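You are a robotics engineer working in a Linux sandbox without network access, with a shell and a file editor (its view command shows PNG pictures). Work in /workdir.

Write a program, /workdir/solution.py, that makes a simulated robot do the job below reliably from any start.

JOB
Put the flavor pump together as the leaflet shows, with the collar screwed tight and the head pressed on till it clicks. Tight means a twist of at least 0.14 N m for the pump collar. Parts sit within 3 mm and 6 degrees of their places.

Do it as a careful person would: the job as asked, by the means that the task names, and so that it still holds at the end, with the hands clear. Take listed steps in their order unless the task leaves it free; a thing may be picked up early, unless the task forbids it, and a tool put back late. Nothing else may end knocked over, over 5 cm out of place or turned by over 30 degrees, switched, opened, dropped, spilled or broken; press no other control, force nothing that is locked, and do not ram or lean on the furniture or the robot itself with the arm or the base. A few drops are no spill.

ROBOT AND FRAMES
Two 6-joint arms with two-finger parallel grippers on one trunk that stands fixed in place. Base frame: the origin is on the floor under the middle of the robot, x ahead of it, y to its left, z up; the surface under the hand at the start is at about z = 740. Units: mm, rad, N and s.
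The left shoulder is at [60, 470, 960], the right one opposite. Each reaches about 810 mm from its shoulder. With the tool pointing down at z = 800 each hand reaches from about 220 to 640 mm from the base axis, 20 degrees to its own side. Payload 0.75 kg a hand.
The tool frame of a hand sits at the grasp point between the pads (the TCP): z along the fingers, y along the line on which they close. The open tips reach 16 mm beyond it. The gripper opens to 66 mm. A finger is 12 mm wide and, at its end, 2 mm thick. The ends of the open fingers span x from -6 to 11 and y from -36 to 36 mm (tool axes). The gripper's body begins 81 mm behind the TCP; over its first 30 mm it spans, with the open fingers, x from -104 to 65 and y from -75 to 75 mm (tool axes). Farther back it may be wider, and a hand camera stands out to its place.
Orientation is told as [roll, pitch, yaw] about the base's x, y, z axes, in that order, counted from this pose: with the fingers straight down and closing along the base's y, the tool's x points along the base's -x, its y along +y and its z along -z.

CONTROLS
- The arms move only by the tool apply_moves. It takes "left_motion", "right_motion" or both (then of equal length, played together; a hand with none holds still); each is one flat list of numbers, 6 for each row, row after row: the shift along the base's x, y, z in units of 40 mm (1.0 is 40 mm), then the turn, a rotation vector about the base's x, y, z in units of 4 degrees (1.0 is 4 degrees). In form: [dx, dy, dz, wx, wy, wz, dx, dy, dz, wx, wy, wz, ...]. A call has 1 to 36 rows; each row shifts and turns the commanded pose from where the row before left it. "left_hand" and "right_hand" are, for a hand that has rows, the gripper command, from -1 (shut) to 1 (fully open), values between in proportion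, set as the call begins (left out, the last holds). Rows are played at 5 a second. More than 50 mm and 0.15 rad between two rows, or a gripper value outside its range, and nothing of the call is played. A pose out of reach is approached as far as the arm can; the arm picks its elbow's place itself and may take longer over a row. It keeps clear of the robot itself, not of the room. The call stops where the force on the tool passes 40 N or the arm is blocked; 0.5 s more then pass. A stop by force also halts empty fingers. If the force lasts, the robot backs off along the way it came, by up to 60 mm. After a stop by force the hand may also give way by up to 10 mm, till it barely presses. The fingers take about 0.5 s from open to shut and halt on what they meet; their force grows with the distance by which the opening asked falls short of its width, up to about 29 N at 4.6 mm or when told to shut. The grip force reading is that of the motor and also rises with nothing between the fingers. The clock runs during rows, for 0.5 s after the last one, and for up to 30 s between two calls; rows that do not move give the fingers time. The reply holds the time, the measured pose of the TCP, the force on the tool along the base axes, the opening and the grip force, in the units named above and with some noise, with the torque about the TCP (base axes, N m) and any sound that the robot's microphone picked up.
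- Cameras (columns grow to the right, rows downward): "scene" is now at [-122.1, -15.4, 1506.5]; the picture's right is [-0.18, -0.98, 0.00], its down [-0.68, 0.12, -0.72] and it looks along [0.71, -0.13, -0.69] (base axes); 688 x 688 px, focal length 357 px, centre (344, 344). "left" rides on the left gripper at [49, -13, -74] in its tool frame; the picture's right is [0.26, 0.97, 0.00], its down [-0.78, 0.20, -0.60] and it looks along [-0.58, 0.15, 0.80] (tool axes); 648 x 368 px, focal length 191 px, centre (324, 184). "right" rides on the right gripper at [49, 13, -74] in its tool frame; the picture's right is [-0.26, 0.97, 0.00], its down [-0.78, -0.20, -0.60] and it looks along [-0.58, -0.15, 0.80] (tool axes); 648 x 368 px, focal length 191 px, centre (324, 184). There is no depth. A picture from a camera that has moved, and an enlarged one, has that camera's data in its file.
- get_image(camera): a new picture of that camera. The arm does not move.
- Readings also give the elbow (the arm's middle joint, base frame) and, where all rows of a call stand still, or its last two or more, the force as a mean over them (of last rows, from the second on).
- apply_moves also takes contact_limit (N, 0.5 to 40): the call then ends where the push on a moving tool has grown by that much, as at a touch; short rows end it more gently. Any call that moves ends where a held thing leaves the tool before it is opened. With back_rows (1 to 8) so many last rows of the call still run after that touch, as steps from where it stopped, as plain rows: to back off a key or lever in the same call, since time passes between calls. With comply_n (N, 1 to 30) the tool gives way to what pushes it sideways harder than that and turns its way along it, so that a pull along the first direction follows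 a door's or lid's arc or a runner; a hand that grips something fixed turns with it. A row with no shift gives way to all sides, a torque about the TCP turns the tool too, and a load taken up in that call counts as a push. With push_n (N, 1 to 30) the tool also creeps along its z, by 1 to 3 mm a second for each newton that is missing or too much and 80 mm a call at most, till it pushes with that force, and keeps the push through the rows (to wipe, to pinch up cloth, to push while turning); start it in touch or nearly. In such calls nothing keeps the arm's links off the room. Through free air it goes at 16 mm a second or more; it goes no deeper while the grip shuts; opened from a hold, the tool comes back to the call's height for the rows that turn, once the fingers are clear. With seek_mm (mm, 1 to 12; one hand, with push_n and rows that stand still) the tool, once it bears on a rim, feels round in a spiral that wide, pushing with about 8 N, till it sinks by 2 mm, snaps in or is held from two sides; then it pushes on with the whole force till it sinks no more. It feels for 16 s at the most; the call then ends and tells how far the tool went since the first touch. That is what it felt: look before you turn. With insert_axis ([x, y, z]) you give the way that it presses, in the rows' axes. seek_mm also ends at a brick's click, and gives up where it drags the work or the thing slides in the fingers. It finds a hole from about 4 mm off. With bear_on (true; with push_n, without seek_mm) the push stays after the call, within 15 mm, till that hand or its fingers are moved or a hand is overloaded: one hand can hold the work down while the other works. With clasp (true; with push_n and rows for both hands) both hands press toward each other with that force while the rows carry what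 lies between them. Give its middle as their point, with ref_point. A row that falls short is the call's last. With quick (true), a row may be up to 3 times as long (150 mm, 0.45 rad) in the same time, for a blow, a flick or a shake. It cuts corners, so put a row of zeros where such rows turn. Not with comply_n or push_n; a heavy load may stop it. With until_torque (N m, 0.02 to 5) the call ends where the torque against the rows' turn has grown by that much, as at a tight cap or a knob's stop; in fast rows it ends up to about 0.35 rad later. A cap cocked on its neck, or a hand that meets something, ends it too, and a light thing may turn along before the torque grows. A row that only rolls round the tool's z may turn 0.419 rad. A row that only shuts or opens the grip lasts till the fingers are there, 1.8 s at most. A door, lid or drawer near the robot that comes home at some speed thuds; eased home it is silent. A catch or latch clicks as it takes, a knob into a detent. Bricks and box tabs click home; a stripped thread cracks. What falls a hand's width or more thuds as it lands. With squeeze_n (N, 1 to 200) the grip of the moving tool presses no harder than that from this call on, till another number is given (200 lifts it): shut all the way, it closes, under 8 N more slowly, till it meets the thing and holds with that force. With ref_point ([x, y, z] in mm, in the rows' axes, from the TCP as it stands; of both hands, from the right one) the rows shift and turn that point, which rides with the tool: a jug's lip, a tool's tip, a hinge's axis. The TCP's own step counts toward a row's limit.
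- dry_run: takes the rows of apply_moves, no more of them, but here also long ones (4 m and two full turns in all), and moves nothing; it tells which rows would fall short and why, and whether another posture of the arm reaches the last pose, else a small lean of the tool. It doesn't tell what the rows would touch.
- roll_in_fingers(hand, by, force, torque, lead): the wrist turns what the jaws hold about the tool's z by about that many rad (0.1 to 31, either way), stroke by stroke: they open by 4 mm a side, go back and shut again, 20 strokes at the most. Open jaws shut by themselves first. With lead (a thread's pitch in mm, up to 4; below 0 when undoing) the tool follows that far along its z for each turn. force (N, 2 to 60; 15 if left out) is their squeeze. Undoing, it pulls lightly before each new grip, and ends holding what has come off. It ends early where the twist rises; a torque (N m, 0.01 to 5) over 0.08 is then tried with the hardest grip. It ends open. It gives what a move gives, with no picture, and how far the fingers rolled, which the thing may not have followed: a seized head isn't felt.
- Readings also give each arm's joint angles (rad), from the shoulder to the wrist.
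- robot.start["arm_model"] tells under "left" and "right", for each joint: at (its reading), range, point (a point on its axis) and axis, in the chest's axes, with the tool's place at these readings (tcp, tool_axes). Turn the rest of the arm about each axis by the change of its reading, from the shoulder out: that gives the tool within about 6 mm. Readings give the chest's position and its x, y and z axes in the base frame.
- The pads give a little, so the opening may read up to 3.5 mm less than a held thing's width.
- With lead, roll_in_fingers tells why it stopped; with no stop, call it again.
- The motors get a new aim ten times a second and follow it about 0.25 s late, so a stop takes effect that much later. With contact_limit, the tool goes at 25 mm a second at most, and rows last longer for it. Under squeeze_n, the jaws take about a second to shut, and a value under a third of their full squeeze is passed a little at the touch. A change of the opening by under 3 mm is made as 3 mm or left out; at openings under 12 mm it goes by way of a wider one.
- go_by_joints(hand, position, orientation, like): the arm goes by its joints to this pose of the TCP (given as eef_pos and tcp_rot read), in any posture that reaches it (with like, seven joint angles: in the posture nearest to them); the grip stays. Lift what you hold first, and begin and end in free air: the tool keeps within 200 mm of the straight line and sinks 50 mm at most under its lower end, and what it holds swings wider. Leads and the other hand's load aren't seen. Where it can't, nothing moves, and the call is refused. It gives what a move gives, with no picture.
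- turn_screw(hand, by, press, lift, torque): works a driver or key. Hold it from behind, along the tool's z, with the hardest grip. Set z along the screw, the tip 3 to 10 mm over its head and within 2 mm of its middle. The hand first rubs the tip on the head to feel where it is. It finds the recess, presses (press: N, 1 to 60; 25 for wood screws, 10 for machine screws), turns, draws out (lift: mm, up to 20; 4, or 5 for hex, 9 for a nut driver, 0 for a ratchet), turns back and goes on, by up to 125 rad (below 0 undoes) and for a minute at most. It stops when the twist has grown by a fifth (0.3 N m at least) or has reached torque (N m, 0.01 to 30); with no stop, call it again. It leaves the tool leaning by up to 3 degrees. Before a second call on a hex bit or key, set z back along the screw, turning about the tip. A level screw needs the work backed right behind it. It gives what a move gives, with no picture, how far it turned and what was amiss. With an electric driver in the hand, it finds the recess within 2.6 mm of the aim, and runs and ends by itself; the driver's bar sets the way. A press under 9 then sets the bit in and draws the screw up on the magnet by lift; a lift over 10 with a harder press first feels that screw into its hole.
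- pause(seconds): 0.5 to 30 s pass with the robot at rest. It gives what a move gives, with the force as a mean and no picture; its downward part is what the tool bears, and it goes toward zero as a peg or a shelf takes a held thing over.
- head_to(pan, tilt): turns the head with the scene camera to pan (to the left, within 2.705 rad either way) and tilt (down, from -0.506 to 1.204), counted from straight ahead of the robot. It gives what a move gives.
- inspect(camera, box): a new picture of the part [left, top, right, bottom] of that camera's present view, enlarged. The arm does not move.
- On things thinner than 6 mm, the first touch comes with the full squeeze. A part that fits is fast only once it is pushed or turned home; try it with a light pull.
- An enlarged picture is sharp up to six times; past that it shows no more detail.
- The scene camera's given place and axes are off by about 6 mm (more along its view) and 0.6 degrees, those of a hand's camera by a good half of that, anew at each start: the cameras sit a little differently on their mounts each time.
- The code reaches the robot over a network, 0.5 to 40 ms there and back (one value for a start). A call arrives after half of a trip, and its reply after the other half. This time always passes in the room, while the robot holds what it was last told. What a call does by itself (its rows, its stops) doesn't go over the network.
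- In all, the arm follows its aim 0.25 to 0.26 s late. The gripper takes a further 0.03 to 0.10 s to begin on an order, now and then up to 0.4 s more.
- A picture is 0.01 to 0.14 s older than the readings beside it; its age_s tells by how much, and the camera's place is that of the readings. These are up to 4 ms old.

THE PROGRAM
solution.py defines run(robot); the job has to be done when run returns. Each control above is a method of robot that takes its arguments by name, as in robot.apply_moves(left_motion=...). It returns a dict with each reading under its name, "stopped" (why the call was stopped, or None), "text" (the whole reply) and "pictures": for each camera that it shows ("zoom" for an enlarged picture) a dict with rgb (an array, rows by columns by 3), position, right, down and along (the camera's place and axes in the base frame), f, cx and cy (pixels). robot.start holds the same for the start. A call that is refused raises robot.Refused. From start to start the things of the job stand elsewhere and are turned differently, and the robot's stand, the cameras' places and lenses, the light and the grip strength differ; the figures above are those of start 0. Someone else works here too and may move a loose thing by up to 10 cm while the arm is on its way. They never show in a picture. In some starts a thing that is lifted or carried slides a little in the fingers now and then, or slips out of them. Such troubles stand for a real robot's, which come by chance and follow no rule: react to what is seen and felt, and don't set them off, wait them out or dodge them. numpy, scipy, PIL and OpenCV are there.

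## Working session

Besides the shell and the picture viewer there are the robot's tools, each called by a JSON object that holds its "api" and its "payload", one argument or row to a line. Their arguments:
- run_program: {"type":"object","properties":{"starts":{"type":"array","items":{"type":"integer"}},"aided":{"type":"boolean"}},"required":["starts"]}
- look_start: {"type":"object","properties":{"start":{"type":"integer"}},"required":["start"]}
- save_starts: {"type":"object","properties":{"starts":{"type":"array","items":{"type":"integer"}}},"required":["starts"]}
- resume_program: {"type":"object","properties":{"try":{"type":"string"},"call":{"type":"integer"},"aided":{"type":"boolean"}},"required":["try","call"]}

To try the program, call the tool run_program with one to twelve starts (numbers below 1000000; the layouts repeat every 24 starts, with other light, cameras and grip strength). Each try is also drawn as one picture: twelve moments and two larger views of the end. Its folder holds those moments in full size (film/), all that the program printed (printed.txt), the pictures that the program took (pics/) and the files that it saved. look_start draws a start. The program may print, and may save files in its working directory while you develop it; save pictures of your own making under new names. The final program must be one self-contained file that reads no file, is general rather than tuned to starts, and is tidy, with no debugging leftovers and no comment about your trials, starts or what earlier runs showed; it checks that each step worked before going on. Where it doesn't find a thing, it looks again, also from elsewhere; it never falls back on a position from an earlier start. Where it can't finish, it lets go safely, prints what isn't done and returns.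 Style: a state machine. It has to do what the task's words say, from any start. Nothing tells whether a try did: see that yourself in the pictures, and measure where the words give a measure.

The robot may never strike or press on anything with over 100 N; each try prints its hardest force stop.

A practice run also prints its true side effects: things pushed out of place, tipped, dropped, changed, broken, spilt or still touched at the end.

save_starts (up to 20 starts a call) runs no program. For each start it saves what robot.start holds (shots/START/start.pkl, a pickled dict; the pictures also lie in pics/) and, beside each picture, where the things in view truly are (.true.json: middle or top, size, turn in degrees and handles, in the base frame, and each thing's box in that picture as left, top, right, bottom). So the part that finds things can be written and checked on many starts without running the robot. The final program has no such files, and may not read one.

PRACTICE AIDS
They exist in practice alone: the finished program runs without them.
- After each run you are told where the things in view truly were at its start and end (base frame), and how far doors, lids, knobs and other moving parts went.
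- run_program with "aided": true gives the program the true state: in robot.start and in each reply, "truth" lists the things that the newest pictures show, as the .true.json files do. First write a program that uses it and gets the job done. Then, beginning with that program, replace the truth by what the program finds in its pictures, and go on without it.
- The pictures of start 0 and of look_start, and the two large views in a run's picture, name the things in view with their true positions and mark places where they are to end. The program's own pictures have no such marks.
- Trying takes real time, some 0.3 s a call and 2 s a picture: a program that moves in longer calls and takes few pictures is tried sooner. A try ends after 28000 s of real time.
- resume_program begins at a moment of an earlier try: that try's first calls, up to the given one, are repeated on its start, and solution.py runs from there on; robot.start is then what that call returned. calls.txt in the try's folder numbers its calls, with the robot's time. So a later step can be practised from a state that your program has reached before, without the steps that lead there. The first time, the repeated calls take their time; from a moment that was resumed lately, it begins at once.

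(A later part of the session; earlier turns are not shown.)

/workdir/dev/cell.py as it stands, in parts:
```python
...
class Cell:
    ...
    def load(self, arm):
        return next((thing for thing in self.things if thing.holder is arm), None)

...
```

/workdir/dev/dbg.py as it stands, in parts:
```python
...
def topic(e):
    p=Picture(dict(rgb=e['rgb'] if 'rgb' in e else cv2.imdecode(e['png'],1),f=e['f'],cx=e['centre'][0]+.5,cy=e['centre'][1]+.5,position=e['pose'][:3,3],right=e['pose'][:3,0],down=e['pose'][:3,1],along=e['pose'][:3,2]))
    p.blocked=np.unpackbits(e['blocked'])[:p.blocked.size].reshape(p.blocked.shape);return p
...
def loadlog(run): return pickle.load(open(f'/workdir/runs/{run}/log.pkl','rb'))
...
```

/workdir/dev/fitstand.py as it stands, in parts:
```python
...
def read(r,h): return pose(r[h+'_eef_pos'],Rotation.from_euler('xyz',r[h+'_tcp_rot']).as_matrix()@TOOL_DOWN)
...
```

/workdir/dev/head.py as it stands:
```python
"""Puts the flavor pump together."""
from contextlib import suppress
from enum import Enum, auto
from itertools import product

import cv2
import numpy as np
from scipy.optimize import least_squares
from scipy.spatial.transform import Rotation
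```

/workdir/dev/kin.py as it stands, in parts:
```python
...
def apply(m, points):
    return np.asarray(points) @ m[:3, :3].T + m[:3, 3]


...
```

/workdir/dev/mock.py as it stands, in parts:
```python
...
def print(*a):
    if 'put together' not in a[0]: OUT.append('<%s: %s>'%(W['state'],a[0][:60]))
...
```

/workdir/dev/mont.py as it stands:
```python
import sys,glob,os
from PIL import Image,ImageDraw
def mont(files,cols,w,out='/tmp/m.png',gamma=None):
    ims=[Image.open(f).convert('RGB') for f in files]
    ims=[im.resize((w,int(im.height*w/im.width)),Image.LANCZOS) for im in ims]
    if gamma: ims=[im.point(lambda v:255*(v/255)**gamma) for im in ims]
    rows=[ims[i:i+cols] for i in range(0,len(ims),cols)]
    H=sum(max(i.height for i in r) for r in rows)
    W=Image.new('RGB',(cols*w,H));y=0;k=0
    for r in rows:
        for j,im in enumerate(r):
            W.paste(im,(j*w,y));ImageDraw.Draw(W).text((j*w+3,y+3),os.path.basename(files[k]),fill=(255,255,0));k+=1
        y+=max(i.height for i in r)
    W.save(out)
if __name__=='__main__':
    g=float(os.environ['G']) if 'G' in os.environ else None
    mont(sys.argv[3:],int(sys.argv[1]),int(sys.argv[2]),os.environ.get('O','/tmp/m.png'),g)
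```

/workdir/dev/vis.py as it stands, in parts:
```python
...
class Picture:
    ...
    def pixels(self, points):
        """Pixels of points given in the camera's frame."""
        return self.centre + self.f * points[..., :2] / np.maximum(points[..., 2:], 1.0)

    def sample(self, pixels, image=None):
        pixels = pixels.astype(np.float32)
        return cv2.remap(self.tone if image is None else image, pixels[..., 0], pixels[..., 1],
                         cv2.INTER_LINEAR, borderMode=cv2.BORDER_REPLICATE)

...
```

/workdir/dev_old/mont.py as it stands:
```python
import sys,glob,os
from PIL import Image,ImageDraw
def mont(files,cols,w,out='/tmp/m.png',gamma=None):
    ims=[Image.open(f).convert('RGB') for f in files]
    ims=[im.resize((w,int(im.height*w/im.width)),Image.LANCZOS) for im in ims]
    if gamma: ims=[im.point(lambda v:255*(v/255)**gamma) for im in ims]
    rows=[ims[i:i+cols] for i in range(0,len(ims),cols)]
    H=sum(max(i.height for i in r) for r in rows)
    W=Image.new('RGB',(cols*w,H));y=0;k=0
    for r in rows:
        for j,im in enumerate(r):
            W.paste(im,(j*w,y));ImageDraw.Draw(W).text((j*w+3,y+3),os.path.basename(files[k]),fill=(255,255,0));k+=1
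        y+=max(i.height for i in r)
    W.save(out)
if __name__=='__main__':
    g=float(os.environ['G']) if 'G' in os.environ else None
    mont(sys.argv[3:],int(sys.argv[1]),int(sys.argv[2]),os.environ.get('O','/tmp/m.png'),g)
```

{"api": "run_program", "payload": {
  "starts": [1,2,7],
  "aided": true
}}

```text
start 1: the program ran to its end; ended at 1343 s after 891 calls; force stops 0; side effects: none; picture: runs/025_start1/film.png
truly, at the start (base frame, mm): pump stand middle [500.0, -46.0, 755.0], turned -112.0 degrees; square pump jar middle [580.0, 109.0, 792.0], turned -79.0 degrees; pump barrel middle [572.0, -201.0, 801.0], turned -59.0 degrees; return spring middle [598.0, -244.0, 781.0], turned -59.0 degrees; pump plunger middle [621.0, -282.0, 800.0], turned -59.0 degrees; dose ring middle [347.0, -132.0, 747.0], turned -117.0 degrees; dosing cup middle [490.0, 106.0, 766.0], turned -90.0 degrees; pump collar middle [547.0, 199.0, 757.0], turned -126.0 degrees; pump head middle [419.0, -275.0, 754.0], turned 6.0 degrees; drying block middle [608.0, -261.0, 757.0], turned -59.0 degrees; hub cap middle [468.0, 445.0, 748.0], turned -90.0 degrees
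truly, at the end (base frame, mm): pump stand middle [500.0, -47.0, 755.0], turned -113.0 degrees; square pump jar middle [539.0, -63.0, 800.0], turned -115.0 degrees; pump barrel middle [539.0, -63.0, 814.0], turned -6.0 degrees; pump plunger middle [538.0, -63.0, 886.0], turned -73.0 degrees; dose ring middle [538.0, -63.0, 880.0], turned 161.0 degrees; dosing cup middle [468.0, -33.0, 786.0], turned -153.0 degrees; pump collar middle [539.0, -63.0, 856.0], turned -82.0 degrees; pump head middle [508.0, -50.0, 924.0], turned -113.0 degrees; hub cap middle [468.0, 445.0, 748.0], turned -90.0 degrees; wing nut middle [463.0, 515.0, 750.0], turned -20.0 degrees; crank grip middle [543.0, 460.0, 760.0], turned -90.0 degrees; wing nut middle [463.0, 590.0, 750.0], turned -70.0 degrees; churn crank middle [545.0, 562.0, 754.0], turned -85.0 degrees; drying block middle [608.0, -262.0, 757.0], turned -58.0 degrees; churn bridge middle [628.0, 515.0, 746.0], turned -93.0 degrees
The pump is put together.

start 2: the program ran to its end; ended at 1512 s after 1015 calls; force stops 0; side effects: none; picture: runs/025_start2/film.png
truly, at the start (base frame, mm): pump stand middle [526.0, -78.0, 755.0], turned -77.0 degrees; square pump jar middle [647.0, 117.0, 792.0], turned -85.0 degrees; pump barrel middle [608.0, -201.0, 801.0], turned -93.0 degrees; return spring middle [605.0, -251.0, 781.0], turned -93.0 degrees; pump plunger middle [602.0, -296.0, 800.0], turned -93.0 degrees; dose ring middle [366.0, -107.0, 747.0], turned -75.0 degrees; dosing cup middle [393.0, 70.0, 766.0], turned -63.0 degrees; pump collar middle [471.0, 123.0, 757.0], turned -104.0 degrees; pump head middle [482.0, -353.0, 754.0], turned -4.0 degrees; drying block middle [604.0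, -271.0, 757.0], turned -93.0 degrees
truly, at the end (base frame, mm): pump stand middle [526.0, -78.0, 755.0], turned -77.0 degrees; square pump jar middle [567.0, -68.0, 800.0], turned -169.0 degrees; pump barrel middle [568.0, -68.0, 814.0], turned -53.0 degrees; valve ball middle [568.0, -68.0, 803.0], turned -17.0 degrees; return spring middle [568.0, -69.0, 830.0], turned -55.0 degrees; pump plunger middle [567.0, -68.0, 886.0], turned -37.0 degrees; dose ring middle [567.0, -68.0, 880.0], turned 5.0 degrees; dosing cup middle [493.0, -85.0, 786.0], turned -113.0 degrees; pump collar middle [567.0, -68.0, 856.0], turned -44.0 degrees; pump head middle [534.0, -76.0, 922.0], turned -77.0 degrees; hub cap middle [468.0, 445.0, 748.0], turned -90.0 degrees; wing nut middle [463.0, 515.0, 750.0], turned -20.0 degrees; crank grip middle [543.0, 460.0, 760.0], turned -90.0 degrees; wing nut middle [463.0, 590.0, 750.0], turned -70.0 degrees; churn crank middle [545.0, 562.0, 754.0], turned -85.0 degrees; drying block middle [604.0, -272.0, 757.0], turned -93.0 degrees
The pump is put together.

start 7: the program ran to its end; ended at 873 s after 364 calls; force stops 0; side effects: none; picture: runs/025_start7/film.png
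truly, at the start (base frame, mm): pump stand middle [496.0, -33.0, 755.0], turned -96.0 degrees; square pump jar middle [563.0, 93.0, 792.0], turned -94.0 degrees; pump barrel middle [566.0, -229.0, 801.0], turned -71.0 degrees; return spring middle [582.0, -276.0, 781.0], turned -71.0 degrees; pump plunger middle [597.0, -319.0, 800.0], turned -71.0 degrees; dose ring middle [458.0, -163.0, 747.0], turned -130.0 degrees; dosing cup middle [386.0, 80.0, 766.0], turned -83.0 degrees; pump collar middle [474.0, 91.0, 757.0], turned -90.0 degrees; pump head middle [365.0, -308.0, 754.0], turned -22.0 degrees; drying block middle [589.0, -295.0, 757.0], turned -71.0 degrees
truly, at the end (base frame, mm): pump stand middle [496.0, -33.0, 755.0], turned -96.0 degrees; square pump jar middle [563.0, 93.0, 792.0], turned -94.0 degrees; pump barrel middle [566.0, -229.0, 801.0], turned -71.0 degrees; return spring middle [582.0, -276.0, 781.0], turned -71.0 degrees; pump plunger middle [597.0, -319.0, 800.0], turned -71.0 degrees; dose ring middle [458.0, -163.0, 747.0], turned -130.0 degrees; dosing cup middle [386.0, 80.0, 766.0], turned -83.0 degrees; pump collar middle [474.0, 91.0, 757.0], turned -90.0 degrees; pump head middle [365.0, -308.0, 754.0], turned -22.0 degrees; hub cap middle [468.0, 445.0, 748.0], turned -90.0 degrees; wing nut middle [463.0, 515.0, 750.0], turned -20.0 degrees; crank grip middle [543.0, 460.0, 760.0], turned -90.0 degrees; wing nut middle [463.0, 590.0, 750.0], turned -70.0 degrees; drying block middle [589.0, -295.0, 757.0], turned -71.0 degrees; churn crank middle [545.0, 562.0, 754.0], turned -85.0 degrees; churn bridge middle [628.0, 515.0, 746.0], turned -93.0 degrees
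Setback: the views of the stand don't agree
Setback: the views of the stand don't agree
Setback: the views of the stand don't agree
Setback: the views of the stand don't agree
Setback: the views of the stand don't agree
Setback: the views of the stand don't agree
Setback: the views of the stand don't agree
Setback: the views of the stand don't agree
Setback: the views of the stand don't agree
Setback: the views of the stand don't agree
Setback: the views of the stand don't agree
Setback: the views of the stand don't agree
Setback: the views of the stand don't agree
Setback: the views of the stand don't agree
Setback: the views of the stand don't agree
Not done: jar into the square pocket; barrel into the jar; ball into the barrel; spring into the barrel; plunger into the barrel; collar screwed on; dose ring onto the stem; cup into the round pocket; head pressed on
```

```bash
ls /workdir/runs | tail -3
```

```text
025_start1
025_start2
025_start7
```

```bash
cd /workdir/runs; cat 025_start1/say.txt | cut -c1-150; grep -m4 calibrated 025_start7/say.txt; ls -la --time-style=full-iso 025_start*/start.pkl 025_start*/log.pkl | awk '{print $5,$7,$9}'
```

```text
CALIBRATE jar call 2 t 1 cpu 0
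  calibrated 8 [0.47 0.32 0.4  0.35 0.45 0.48 0.55 0.51] [4.94 7.7 ] [0.57] [0.25 0.31]
SURVEY jar call 26 t 69 cpu 4
PICK jar call 29 t 69 cpu 8
  plan left 7.44 50.0 
    0 jar [0.48] [-1.  -1.  -0.2  0.1 -0.   0.1]
    1 jar [0.48 0.43] [-0.3 -0.2  0.6  0.1 -0.3 -0.3]
  gripped [ 0.67 -0.17  0.35] 34.7
INSERT jar call 61 t 113 cpu 9
    3 jar [0.5  0.58 0.59 0.68] [ 0.7 -0.1  1.4  0.3  0.7  0.1] [ 0.2  0.2 -0.3 -0.   0.1  0.1]
    5 jar [0.49 0.52 0.67 0.69] [-0.4  0.1  0.  -0.1 -0.2 -0.1] [ 0.  -0.  -0.1 -0.  -0.   0. ]
  sunk 19.6 [-3.32  2.07] 6.38 34.6
CHECK jar call 97 t 156 cpu 10
    7 jar [0.49 0.73 0.48 0.74] [ 0.1 -1.6  2.3  0.   0.4 -1.6] [-0.3 -0.7  1.5  0.1  0.  -0. ]
  seated [ 0.06 -0.91  0.87] [-0.09  0.35 -1.59]
   truth jar [538.0, -62.0, 800.0] [748.0, 853.0] -112.0 0 @ 102
SURVEY barrel call 102 t 161 cpu 10
PICK barrel call 107 t 174 cpu 11
  plan right 4.19 40.0 
    8 block [0.87] [-1.2  0.5  1.6 -0.1 -0.3 -0.3]
    9 barrel [0.67] [-0.1 -0.2  0.2 -0.  -0.5  0. ]
    10 barrel [0.66 0.68] [-0.  -0.1 -0.1 -0.1 -0.5  0. ]
  gripped [ 0.05  0.01 -1.38] 23.9
INSERT barrel call 146 t 219 cpu 12
    12 barrel [0.57  nan 0.7  0.52] [-0.4 -0.1 -0.2 -0.  -0.7 -0. ] [ 1.7  1.8 -1.8 -0.1  0.4  1.2]
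    14 barrel [0.63 0.38 0.58 0.51] [ 0.  -0.1 -0.1  0.2  0.1 -0. ] [ 0.1 -0.9 -0.4 -0.5  0.   0. ]
  sunk 90.52 [-0.93 -2.42] 5.07 23.9
CHECK barrel call 196 t 276 cpu 13
    15 barrel [0.65] [1.  0.  2.5 0.3 0.2 0. ]
    17 barrel [0.55 0.72 0.56 0.77] [-0.5  0.6  2.1  0.1  0.1  0. ] [-0.1  0.   0.1  0.1  0.1  0. ]
  seated [-0.53  0.61  2.  ] [-0.08 -0.03 -0.01]
   truth barrel [539.0, -63.0, 814.0] [759.0, 869.0] 0.0 0 @ 208
SURVEY ball call 208 t 306 cpu 14
PICK ball call 213 t 317 cpu 14
  plan right 5.74 25.0 
    18 block [0.91] [ 0.1 -0.   0.6  0.3 -0.3  0.5]
    19 ball [0.78] [ 0.5  0.7 -0.5  0.   0.   0. ]
    20 ball [0.75 0.81] [-0.2 -0.4  0.3 -0.  -0.  -0. ]
  gripped [-1.61 -0.13 -2.6 ] 10.4
INSERT ball call 250 t 359 cpu 15
    22 ball [0.7  0.69 0.58 0.73] [-0.5  0.   0.3  0.  -0.   0. ] [ 1.4 -0.7 -0.7  0.1  0.1 -0. ]
    24 ball [0.57 0.67 0.62 0.72] [-0.1 -0.   0.  -0.   0.  -0. ] [-0.   0.1  0.3  0.1 -0.1  0. ]
  sunk 2.69 [-0.26  0.59] 1.99 10.4
CHECK ball call 270 t 387 cpu 16
    25 barrel [0.63] [-1.  -0.   0.7  0.1 -0.5 -0. ]
   truth ball [540.0, -62.0, 803.0] [794.0, 812.0] -29.0 44 @ 276
SURVEY spring call 276 t 400 cpu 16
PICK spring call 280 t 408 cpu 17
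  plan right 2.8 35.0 
    26 block [0.78] [ 0.2 -1.  -0.5 -0.  -0.1  0.3]
    27 spring [0.6] [ 1.2 -0.1 -2.5  0.1  0.  -0. ]
    28 spring [0.58 0.43] [ 0.5 -0.2 -0.3  0.1  0.1 -0. ]
  gripped [ 1.22  0.92 -1.42] 16.0
INSERT spring call 310 t 444 cpu 17
    30 spring [0.48 0.65 0.49 0.71] [-0.6  0.   4.1  0.1  0.9 -0. ] [-1.4 -0.2 -0.2 -0.1  0.  -0. ]
    32 spring [0.4  0.65 0.42 0.65] [ 0.4 -0.   1.7  0.   0.7 -0. ] [ 0.  -0.  -0.2 -0.1 -0.   0. ]
  sunk 14.11 [-2.22 -0.81] 5.14 16.0
CHECK spring call 335 t 475 cpu 18
    33 barrel [0.6] [-0.7 -1.5  1.3  0.3 -0.2 -0. ]
   truth spring [539.0, -59.0, 830.0] [811.0, 849.0] -3.0 0 @ 341
SURVEY plunger call 341 t 488 cpu 18
PICK plunger call 345 t 495 cpu 19
  plan right 1.7 35.0 
    34 block [0.9] [-0.  -0.7  0.6  0.2 -0.3  0.4]
    35 plunger [0.79] [-0.5  0.6  0.3  0.2 -0.4  0. ]
    36 plunger [0.8  0.78] [-0.3 -0.1  0.1  0.3 -0.4 -0. ]
  gripped [ 1.02 -0.21 -0.64] 8.7
INSERT plunger call 377 t 533 cpu 20
    38 plunger [0.71 0.61 0.62 0.72] [ 1.2 -0.1 -0.2 -0.6 -0.4 -0. ] [-1.8 -1.7 -0.4  0.1  0.  -0. ]
    40 plunger [0.71 0.65 0.71 0.68] [-0.   0.1  0.   0.   0.1 -0. ] [ 0.4  0.2  0.1 -0.   0.1 -0. ]
  sunk 19.13 [0.13 0.83] 5.09 8.5
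CHECK plunger call 417 t 577 cpu 21
    42 plunger [0.59 0.72 0.52 0.7 ] [0.1 0.1 0.2 0.2 0.3 0. ] [-0.2  0.1 -0.7  0.1  0.1 -0.1]
  seated [0.01 0.27 0.93] [0.06 0.27 0.08]
   truth plunger [538.0, -61.0, 886.0] [849.0, 923.0] -62.0 0 @ 422
SURVEY collar call 422 t 582 cpu 21
PICK collar call 427 t 591 cpu 22
  plan left 10.19 50.0 
    43 collar [0.82] [-0.8 -0.7  1.9  0.2 -0.2 -0. ]
    44 collar [0.81 0.76] [-0.1 -0.2 -0.   0.1 -0.1 -0. ]
  gripped [ 0.15 -0.11 -1.19] 43.4
INSERT collar call 448 t 620 cpu 23
    46 collar [0.81 0.71 0.85 0.71] [ 0.3 -0.2  0.2  0.2 -0.  -0. ] [-0.2 -1.6  1.1  0.1  0.1  0. ]
    48 collar [0.75 0.71 0.8  0.81] [-0.1 -0.  -0.  -0.1 -0.1 -0. ] [ 0.1 -0.   0.  -0.1 -0.1  0. ]
  sunk 45.85 [-0.65  1.2 ] 4.34 43.3
CHECK collar call 491 t 671 cpu 24
    50 collar [0.77 0.73 0.81 0.75] [ 1.1  2.   0.1 -0.1  0.1 -0. ] [ 0.2 -0.4  0.6 -0.   0.   0.1]
  seated [ 0.86  2.38 -0.52] [-0.05  0.11 -0.09]
   truth collar [538.0, -62.0, 863.0] [846.0, 880.0] -79.0 0 @ 497
SCREW collar call 497 t 678 cpu 24
  swing right 6.35 40.0 [180. 120.]
    51 collar [0.75] [-0.7 -1.4 -0.1 -0.  -0.1 -0. ]
    52 collar [0.75 0.73] [-0.  -0.2  0.  -0.  -0.2  0. ]
    53 collar [0.73] [ 0.4 -0.5  0.1  0.3 -0.2  0. ]
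    54 collar [0.7] [ 0.3 -0.  -0.   0.2 -0.1 -0. ]
    55 collar [0.72] [ 0.9  0.5  0.2  0.2 -0.2 -0. ]
    56 collar [0.68] [ 0.2  0.  -0.1  0.2 -0.2 -0. ]
  screwed 744.0 13 [0.05 0.   0.07 0.18 0.15] [0.43 0.49]
   truth collar [540.0, -61.0, 857.0] [840.0, 874.0] -16.0 0 @ 645
CHECK collar call 669 t 1033 cpu 26
    58 collar [0.79 0.7  0.79 0.7 ] [ 2.   3.2 -0.8  0.1  0.1  0. ] [ 1.8  0.  -0.2  0.1  0.1 -1.4]
  seated [ 0.07  3.34 -0.66] [-0.06  0.03  1.42]
   truth collar [539.0, -63.0, 856.0] [839.0, 873.0] -82.0 0 @ 675
SURVEY dose ring call 675 t 1041 cpu 26
PICK dose ring call 680 t 1050 cpu 27
  plan right 3.86 35.0 
    59 ring [0.88] [ 0.8  0.2  0.9  0.1 -0.   0. ]
    60 ring [0.87 0.86] [ 0.2 -0.3  0.2  0.3 -0.   0. ]
  gripped [1.61 1.09 0.16] 20.4
INSERT dose ring call 701 t 1079 cpu 28
    62 ring [0.81 0.66 0.89 0.73] [ 0.3 -0.1 -0.4 -0.   0.3  0. ] [ 1.2  3.  -1.   0.   0.  -0. ]
    64 ring [0.79 0.68 0.89 0.82] [-0.2  0.   0.1  0.  -0.1  0. ] [ 0.2 -0.1  0.  -0.   0.   0. ]
  sunk 49.45 [-1.41 -0.94] 4.52 20.4
CHECK dose ring call 739 t 1125 cpu 29
    66 ring [0.72 0.75 0.66 0.73] [-1.   1.3  0.4 -0.2  0.   0. ] [ 0.1  0.3 -0.1  0.2  0.  -0. ]
  seated [-1.21  1.3   0.51] [-0.42 -0.    0.04]
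   truth dose ring [539.0, -63.0, 880.0] [873.0, 887.0] 159.0 0 @ 746
SURVEY cup call 746 t 1133 cpu 29
PICK cup call 751 t 1145 cpu 29
  plan left 2.13 35.0 
    67 cup [0.71] [-1.4 -1.3  1.9  0.1 -0.1 -0. ]
    68 cup [0.71 0.74] [-0.4 -0.2  0.3  0.1  0.  -0. ]
  gripped [ 0.67  1.25 -0.32] 44.0
INSERT cup call 783 t 1185 cpu 31
    70 cup [0.64 0.57 0.77 0.63] [ 0.4  0.1 -3.3 -0.2 -4.8 -0.1] [ 0.4  0.3  0.5  0.1  0.1 -0.1]
    72 cup [0.63 0.71 0.8  0.58] [-0.3 -0.1  0.8  0.  -0.  -0. ] [-0.4  0.   0.6  0.1  0.   0. ]
  sunk 11.64 [-0.94  2.68] 3.82 43.8
CHECK cup call 809 t 1222 cpu 32
    74 cup [0.75 0.53 0.71 0.6 ] [ 0.7  0.3  0.9 -0.   0.3 -0. ] [ 0.2  0.  -0.4 -0.2  0.   0. ]
  seated [0.24 0.31 1.04] [ 0.17  0.3  -0.04]
   truth cup [468.0, -33.0, 786.0] [760.0, 812.0] -153.0 0 @ 815
SURVEY head call 815 t 1230 cpu 32
PICK head call 820 t 1244 cpu 33
  plan right 3.92 40.0 
    75 head [0.85] [ 0.6  0.1  1.4  0.  -0.1  0.4]
    76 head [0.84 0.83] [ 0.1  0.   0.1 -0.1 -0.2  0.1]
  gripped [ 1.78  0.54 -0.66] 31.8
INSERT head call 852 t 1284 cpu 34
    78 head [0.82 0.65 0.77 0.82] [-0.5 -0.2 -0.1 -0.1 -0.2  0.4] [ 0.2 -1.4 -0.6 -0.1 -0.1  0. ]
    80 head [0.77 0.72 0.77 0.83] [-0.4  0.   0.2  0.1 -0.   0.3] [ 0.2 -0.2  0.  -0.1 -0.1  0. ]
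  sunk 4.48 [-0.4 -0.7] 3.69 31.6
PRESS head call 868 t 1309 cpu 35
   heard: snap call 881
  pressed True [-0.92  0.43 15.8 ] 16.08
CHECK head call 884 t 1328 cpu 35
    82 head [0.75 0.71 0.77 0.7 ] [-1.9  0.7  4.1 -1.7  0.1  0.2] [-0.7 -0.5 -0.8  0.1  0.   0.1]
  seated [-1.38  1.03  4.02] [-1.73  0.09  0.1 ]
   truth head [508.0, -50.0, 924.0] [908.0, 939.0] -113.0 2 @ 889
FINISH  call 889 t 1333 cpu 35
!! The pump is put together.
  calibrated 8 [0.45 0.48 0.44 0.4  0.64 0.31 0.44 0.3 ] [-6.12  9.32] [0.41] [ 0.22 -0.73]
  calibrated 8 [0.44 0.26 0.5  0.45 0.65 0.49 0.45 0.33] [-6.04  9.36] [0.41] [ 0.22 -0.65]
  calibrated 8 [0.49 0.57 0.3  0.41 0.55 0.47 0.46 0.34] [-6.06  9.5 ] [0.41] [ 0.16 -0.75]
  calibrated 8 [0.43 0.36 0.51 0.5  0.66 0.46 0.42 0.33] [-5.83  9.39] [0.41] [ 0.21 -0.67]
41876193 03:20:07.456832524 025_start1/log.pkl
2856962 02:56:06.329558081 025_start1/start.pkl
53916224 03:23:07.488839104 025_start2/log.pkl
2856843 02:56:06.639839173 025_start2/start.pkl
32902593 03:07:19.224804445 025_start7/log.pkl
2856834 02:56:07.215206708 025_start7/start.pkl
```

```bash
cd /workdir/runs; grep -E "plan|sunk|seated|screwed|pressed|heard|stop|!!|found|gripped" 025_start2/say.txt | tr '\n' ';' | sed 's/  */ /g' | cut -c1-2500; echo; python3 - <<'EOF'
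import pickle,numpy as np
np.set_printoptions(precision=2,suppress=True,linewidth=170)
for r in('025_start1','025_start2'):
    d=pickle.load(open(r+'/log.pkl','rb'));R={}
    for n,k,v in d['ratings']: R.setdefault((n,k),[]).append(v)
    print({k[0][-5:]+k[1][0]:(round(min(v),2),len(v)) for k,v in R.items()})
    for s in d['strokes']: print(np.array(s))
EOF
cd ..; python3 dev/mont.py 3 520 runs/025_start1/v/015* runs/025_start1/v/025* runs/025_start1/v/033* $(ls runs/025_start2/v/*check_barrel* | sed -n '1p;4p;5p')
```

```text
 plan left 4.44 45.0 [340. 0.]; gripped [-0.51 0.47 -1.49] 35.3; plan right 1.72 35.0 ; gripped [-0.89 -0.89 -1.52] 35.3; sunk 21.21 [-1.81 -1.34] 3.93 35.3; seated [-0.12 0.83 0.95] [0.45 0.08 2.23]; plan right 4.46 40.0 ; gripped [-0.25 0.01 0.64] 23.1; sunk 89.61 [-2.21 -1.28] 5.24 23.1; seated [-0.93 -1.95 1.79] [-0.33 0.38 -0.01]; plan right 3.18 10.0 ; gripped [ 0.15 -0.08 -0.36] 10.1; sunk 2.38 [0.11 0.77] -0.14 10.1; plan right 3.03 40.0 ; gripped [ 0.33 -0.37 -0.72] 15.7; sunk 14.75 [0.63 0.47] 4.25 15.7; plan right 2.14 40.0 ; gripped [ 0.73 0.39 -0.72] 8.4; sunk 19.56 [-0.99 -0.53] 5.3 8.4; seated [-0.28 1.7 -0.22] [ 0.23 0.22 -0.02]; plan left 0.37 20.0 [340. 0.]; gripped [-0.3 -0.11 -0.49] 43.8; plan right 2.96 40.0 ; gripped [ 0.34 0.78 -1.38] 43.8; sunk 45.93 [-1.23 -1.18] 4.24 43.8; seated [-1.66 2.32 -1.46] [-0.21 0.05 -0.03]; screwed 737.5 15 [0.05 0.02 0.03 0.05] [0.18 0.23 0.71]; seated [-1.84 0.86 -1.04] [-0.33 -0.02 0.01]; plan right 3.81 40.0 ; gripped [0.35 0.84 0.69] 20.6; sunk 49.01 [-1.24 0.5 ] 3.67 20.6; seated [-0.63 1.15 -0.35] [-0.59 0.15 0.01]; plan right 1.41 30.0 ; gripped [ 1.21 1.25 -0.92] 43.8; sunk 11.9 [-1.47 -0.75] 4.52 43.0; seated [-0.53 -0.02 1.16] [-0.35 0.11 -0.25]; plan right 3.85 40.0 ; gripped [ 0.26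 0.06 -0.34] 32.2; sunk 3.13 [-0.31 -0.18] 4.04 31.8; heard: snap call 1003; pressed True [-0.41 -0.5 14.37] 17.77; seated [-1.08 1.61 3.99] [2.12 0.54 0.36];!! The pump is put together.;

{'stands': (np.float64(1.7), 1), 'standr': (np.float64(0.79), 8), 'standc': (np.float64(1.38), 9), 'blocks': (np.float64(1.79), 1), 'ollars': (np.float64(1.67), 1), 'heads': (np.float64(1.49), 1), ' rings': (np.float64(1.41), 1), 'jars': (np.float64(1.8), 1), 'cups': (np.float64(1.28), 1), 'blockc': (np.float64(1.82), 8), 'ollarc': (np.float64(1.69), 5), 'headc': (np.float64(1.46), 8), ' ringc': (np.float64(1.51), 6), 'cupc': (np.float64(1.38), 7)}
[  0.     0.04   0.05   0.07   0.13   0.08  -1.94  -1.05   0.79 848.06]
[ 60.     0.09   0.03   0.02   0.07   0.11  -0.31  -0.52   2.78 847.47]
[120.     0.05  -0.03   0.07   0.08   0.1   -0.74  -1.44   0.14 847.02]
[180.     0.08   0.03   0.06   0.06   0.12   0.16  -1.14  -0.33 846.43]
[240.     0.08  -0.04   0.03   0.09   0.15  -0.95  -1.32  -0.28 845.85]
[300.     0.06  -0.02   0.04   0.06   0.1   -0.29  -1.21   1.68 845.24]
[360.     0.06  -0.01   0.04   0.06   0.12  -0.42  -1.4    0.22 844.66]
[420.     0.02   0.     0.05   0.06   0.04   0.21  -1.52   2.11 844.08]
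[480.     0.06   0.05   0.03   0.1    0.07  -0.01  -0.89   0.7  843.65]
[540.     0.08   0.01   0.02   0.08   0.07  -0.92  -1.2   -0.69 843.06]
[600.     0.05   0.06   0.05   0.11   0.12  -0.11  -0.99   0.83 842.48]
[660.     0.05   0.     0.07   0.18   0.15  -0.31  -0.85   2.33 841.8 ]
[720.     0.43   0.49  -0.13  -1.84   0.5  841.22]
{'stands': (np.float64(1.74), 1), 'standr': (np.float64(0.8), 8), 'standc': (np.float64(1.35), 11), 'blocks': (np.float64(1.69), 1), 'ollars': (np.float64(1.73), 1), 'heads': (np.float64(1.47), 1), ' rings': (np.float64(1.47), 1), 'jars': (np.float64(1.98), 1), 'cups': (np.float64(1.39), 1), 'blockc': (np.float64(1.66), 10), 'ollarc': (np.float64(1.65), 7), 'headc': (np.float64(1.52), 10), ' ringc': (np.float64(1.51), 8), 'jarc': (np.float64(2.07), 1), 'cupc': (np.float64(1.4), 9)}
[  0.     0.02   0.01   0.03   0.08  -0.1   -0.89   2.15 848.53]
[ 50.     0.06   0.     0.08   0.07   0.21  -0.63   0.98 848.05]
[100.     0.05   0.01   0.02   0.05   0.34  -1.35   1.56 847.69]
[150.     0.08   0.02   0.04   0.09  -0.5   -1.65   0.44 847.2 ]
[200.     0.02   0.03   0.06   0.06  -0.47  -2.07  -0.93 846.71]
[250.     0.02   0.04   0.06   0.07   0.44  -2.05   2.5  846.26]
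[300.     0.06   0.03   0.06   0.06  -0.06  -2.02   2.31 845.77]
[350.     0.06   0.03  -0.01   0.1    0.69  -1.68   3.6  845.29]
[400.     0.07   0.     0.01   0.05   0.52  -1.75   1.76 844.94]
[450.     0.06   0.01   0.08   0.07   0.04  -1.76   1.75 844.45]
[500.     0.05  -0.01   0.05   0.08   0.18  -2.09  -0.58 843.97]
[550.     0.05   0.01   0.07   0.09   1.66  -1.35   3.37 843.26]
[600.     0.05   0.03   0.05   0.07   0.11  -1.69   1.98 842.77]
[650.     0.05   0.02   0.03   0.05  -0.31  -2.54  -0.72 842.29]
[700.     0.18   0.23   0.71  -0.34  -1.56   3.03 841.99]
```

View /tmp/m.png

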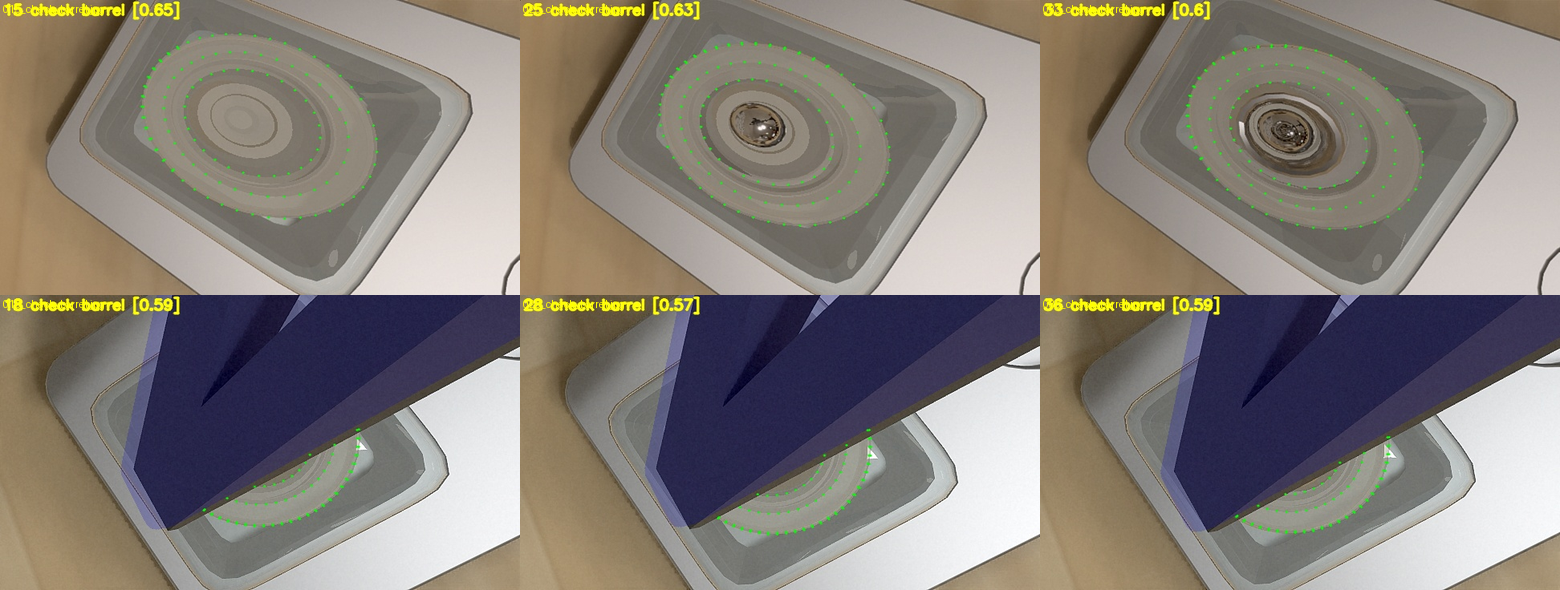

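```bash
cd /workdir/dev; cat > t_bore.py <<'EOF'
exec(open('dbg.py').read())
L=loadlog('025_start1')['log']
for e in L:
    if e.get('n') in(15,25,33):
        p=topic(e);F=e['frames'][0]
        def ring(r,zs): return np.array([(r*np.cos(a),r*np.sin(a),z) for z in zs for a in np.arange(24)*np.pi/12])
        lum=lambda pts:p.sample(p.pixels(apply(F,pts))[None])[0,:,0]
        ref=np.median(lum(ring(15,[97])))
        print(e['n'],[ (np.percentile(lum(q)-ref,[10,30,50,70,90])) for q in(np.vstack([ring(r,[44]) for r in(1,2.5,4)]),ring(8,[60,70,80,88]))])
EOF
python3 t_bore.py
```

```text
15 [array([0.  , 0.02, 0.04, 0.05, 0.05]), array([-0.18, -0.13,  0.03,  0.04,  0.05])]
25 [array([-0.73, -0.42, -0.33, -0.26,  0.37]), array([-0.18, -0.09,  0.02,  0.04,  0.04])]
33 [array([-0.83, -0.68, -0.57, -0.43, -0.31]), array([-0.61, -0.53, -0.35, -0.2 ,  0.14])]
```

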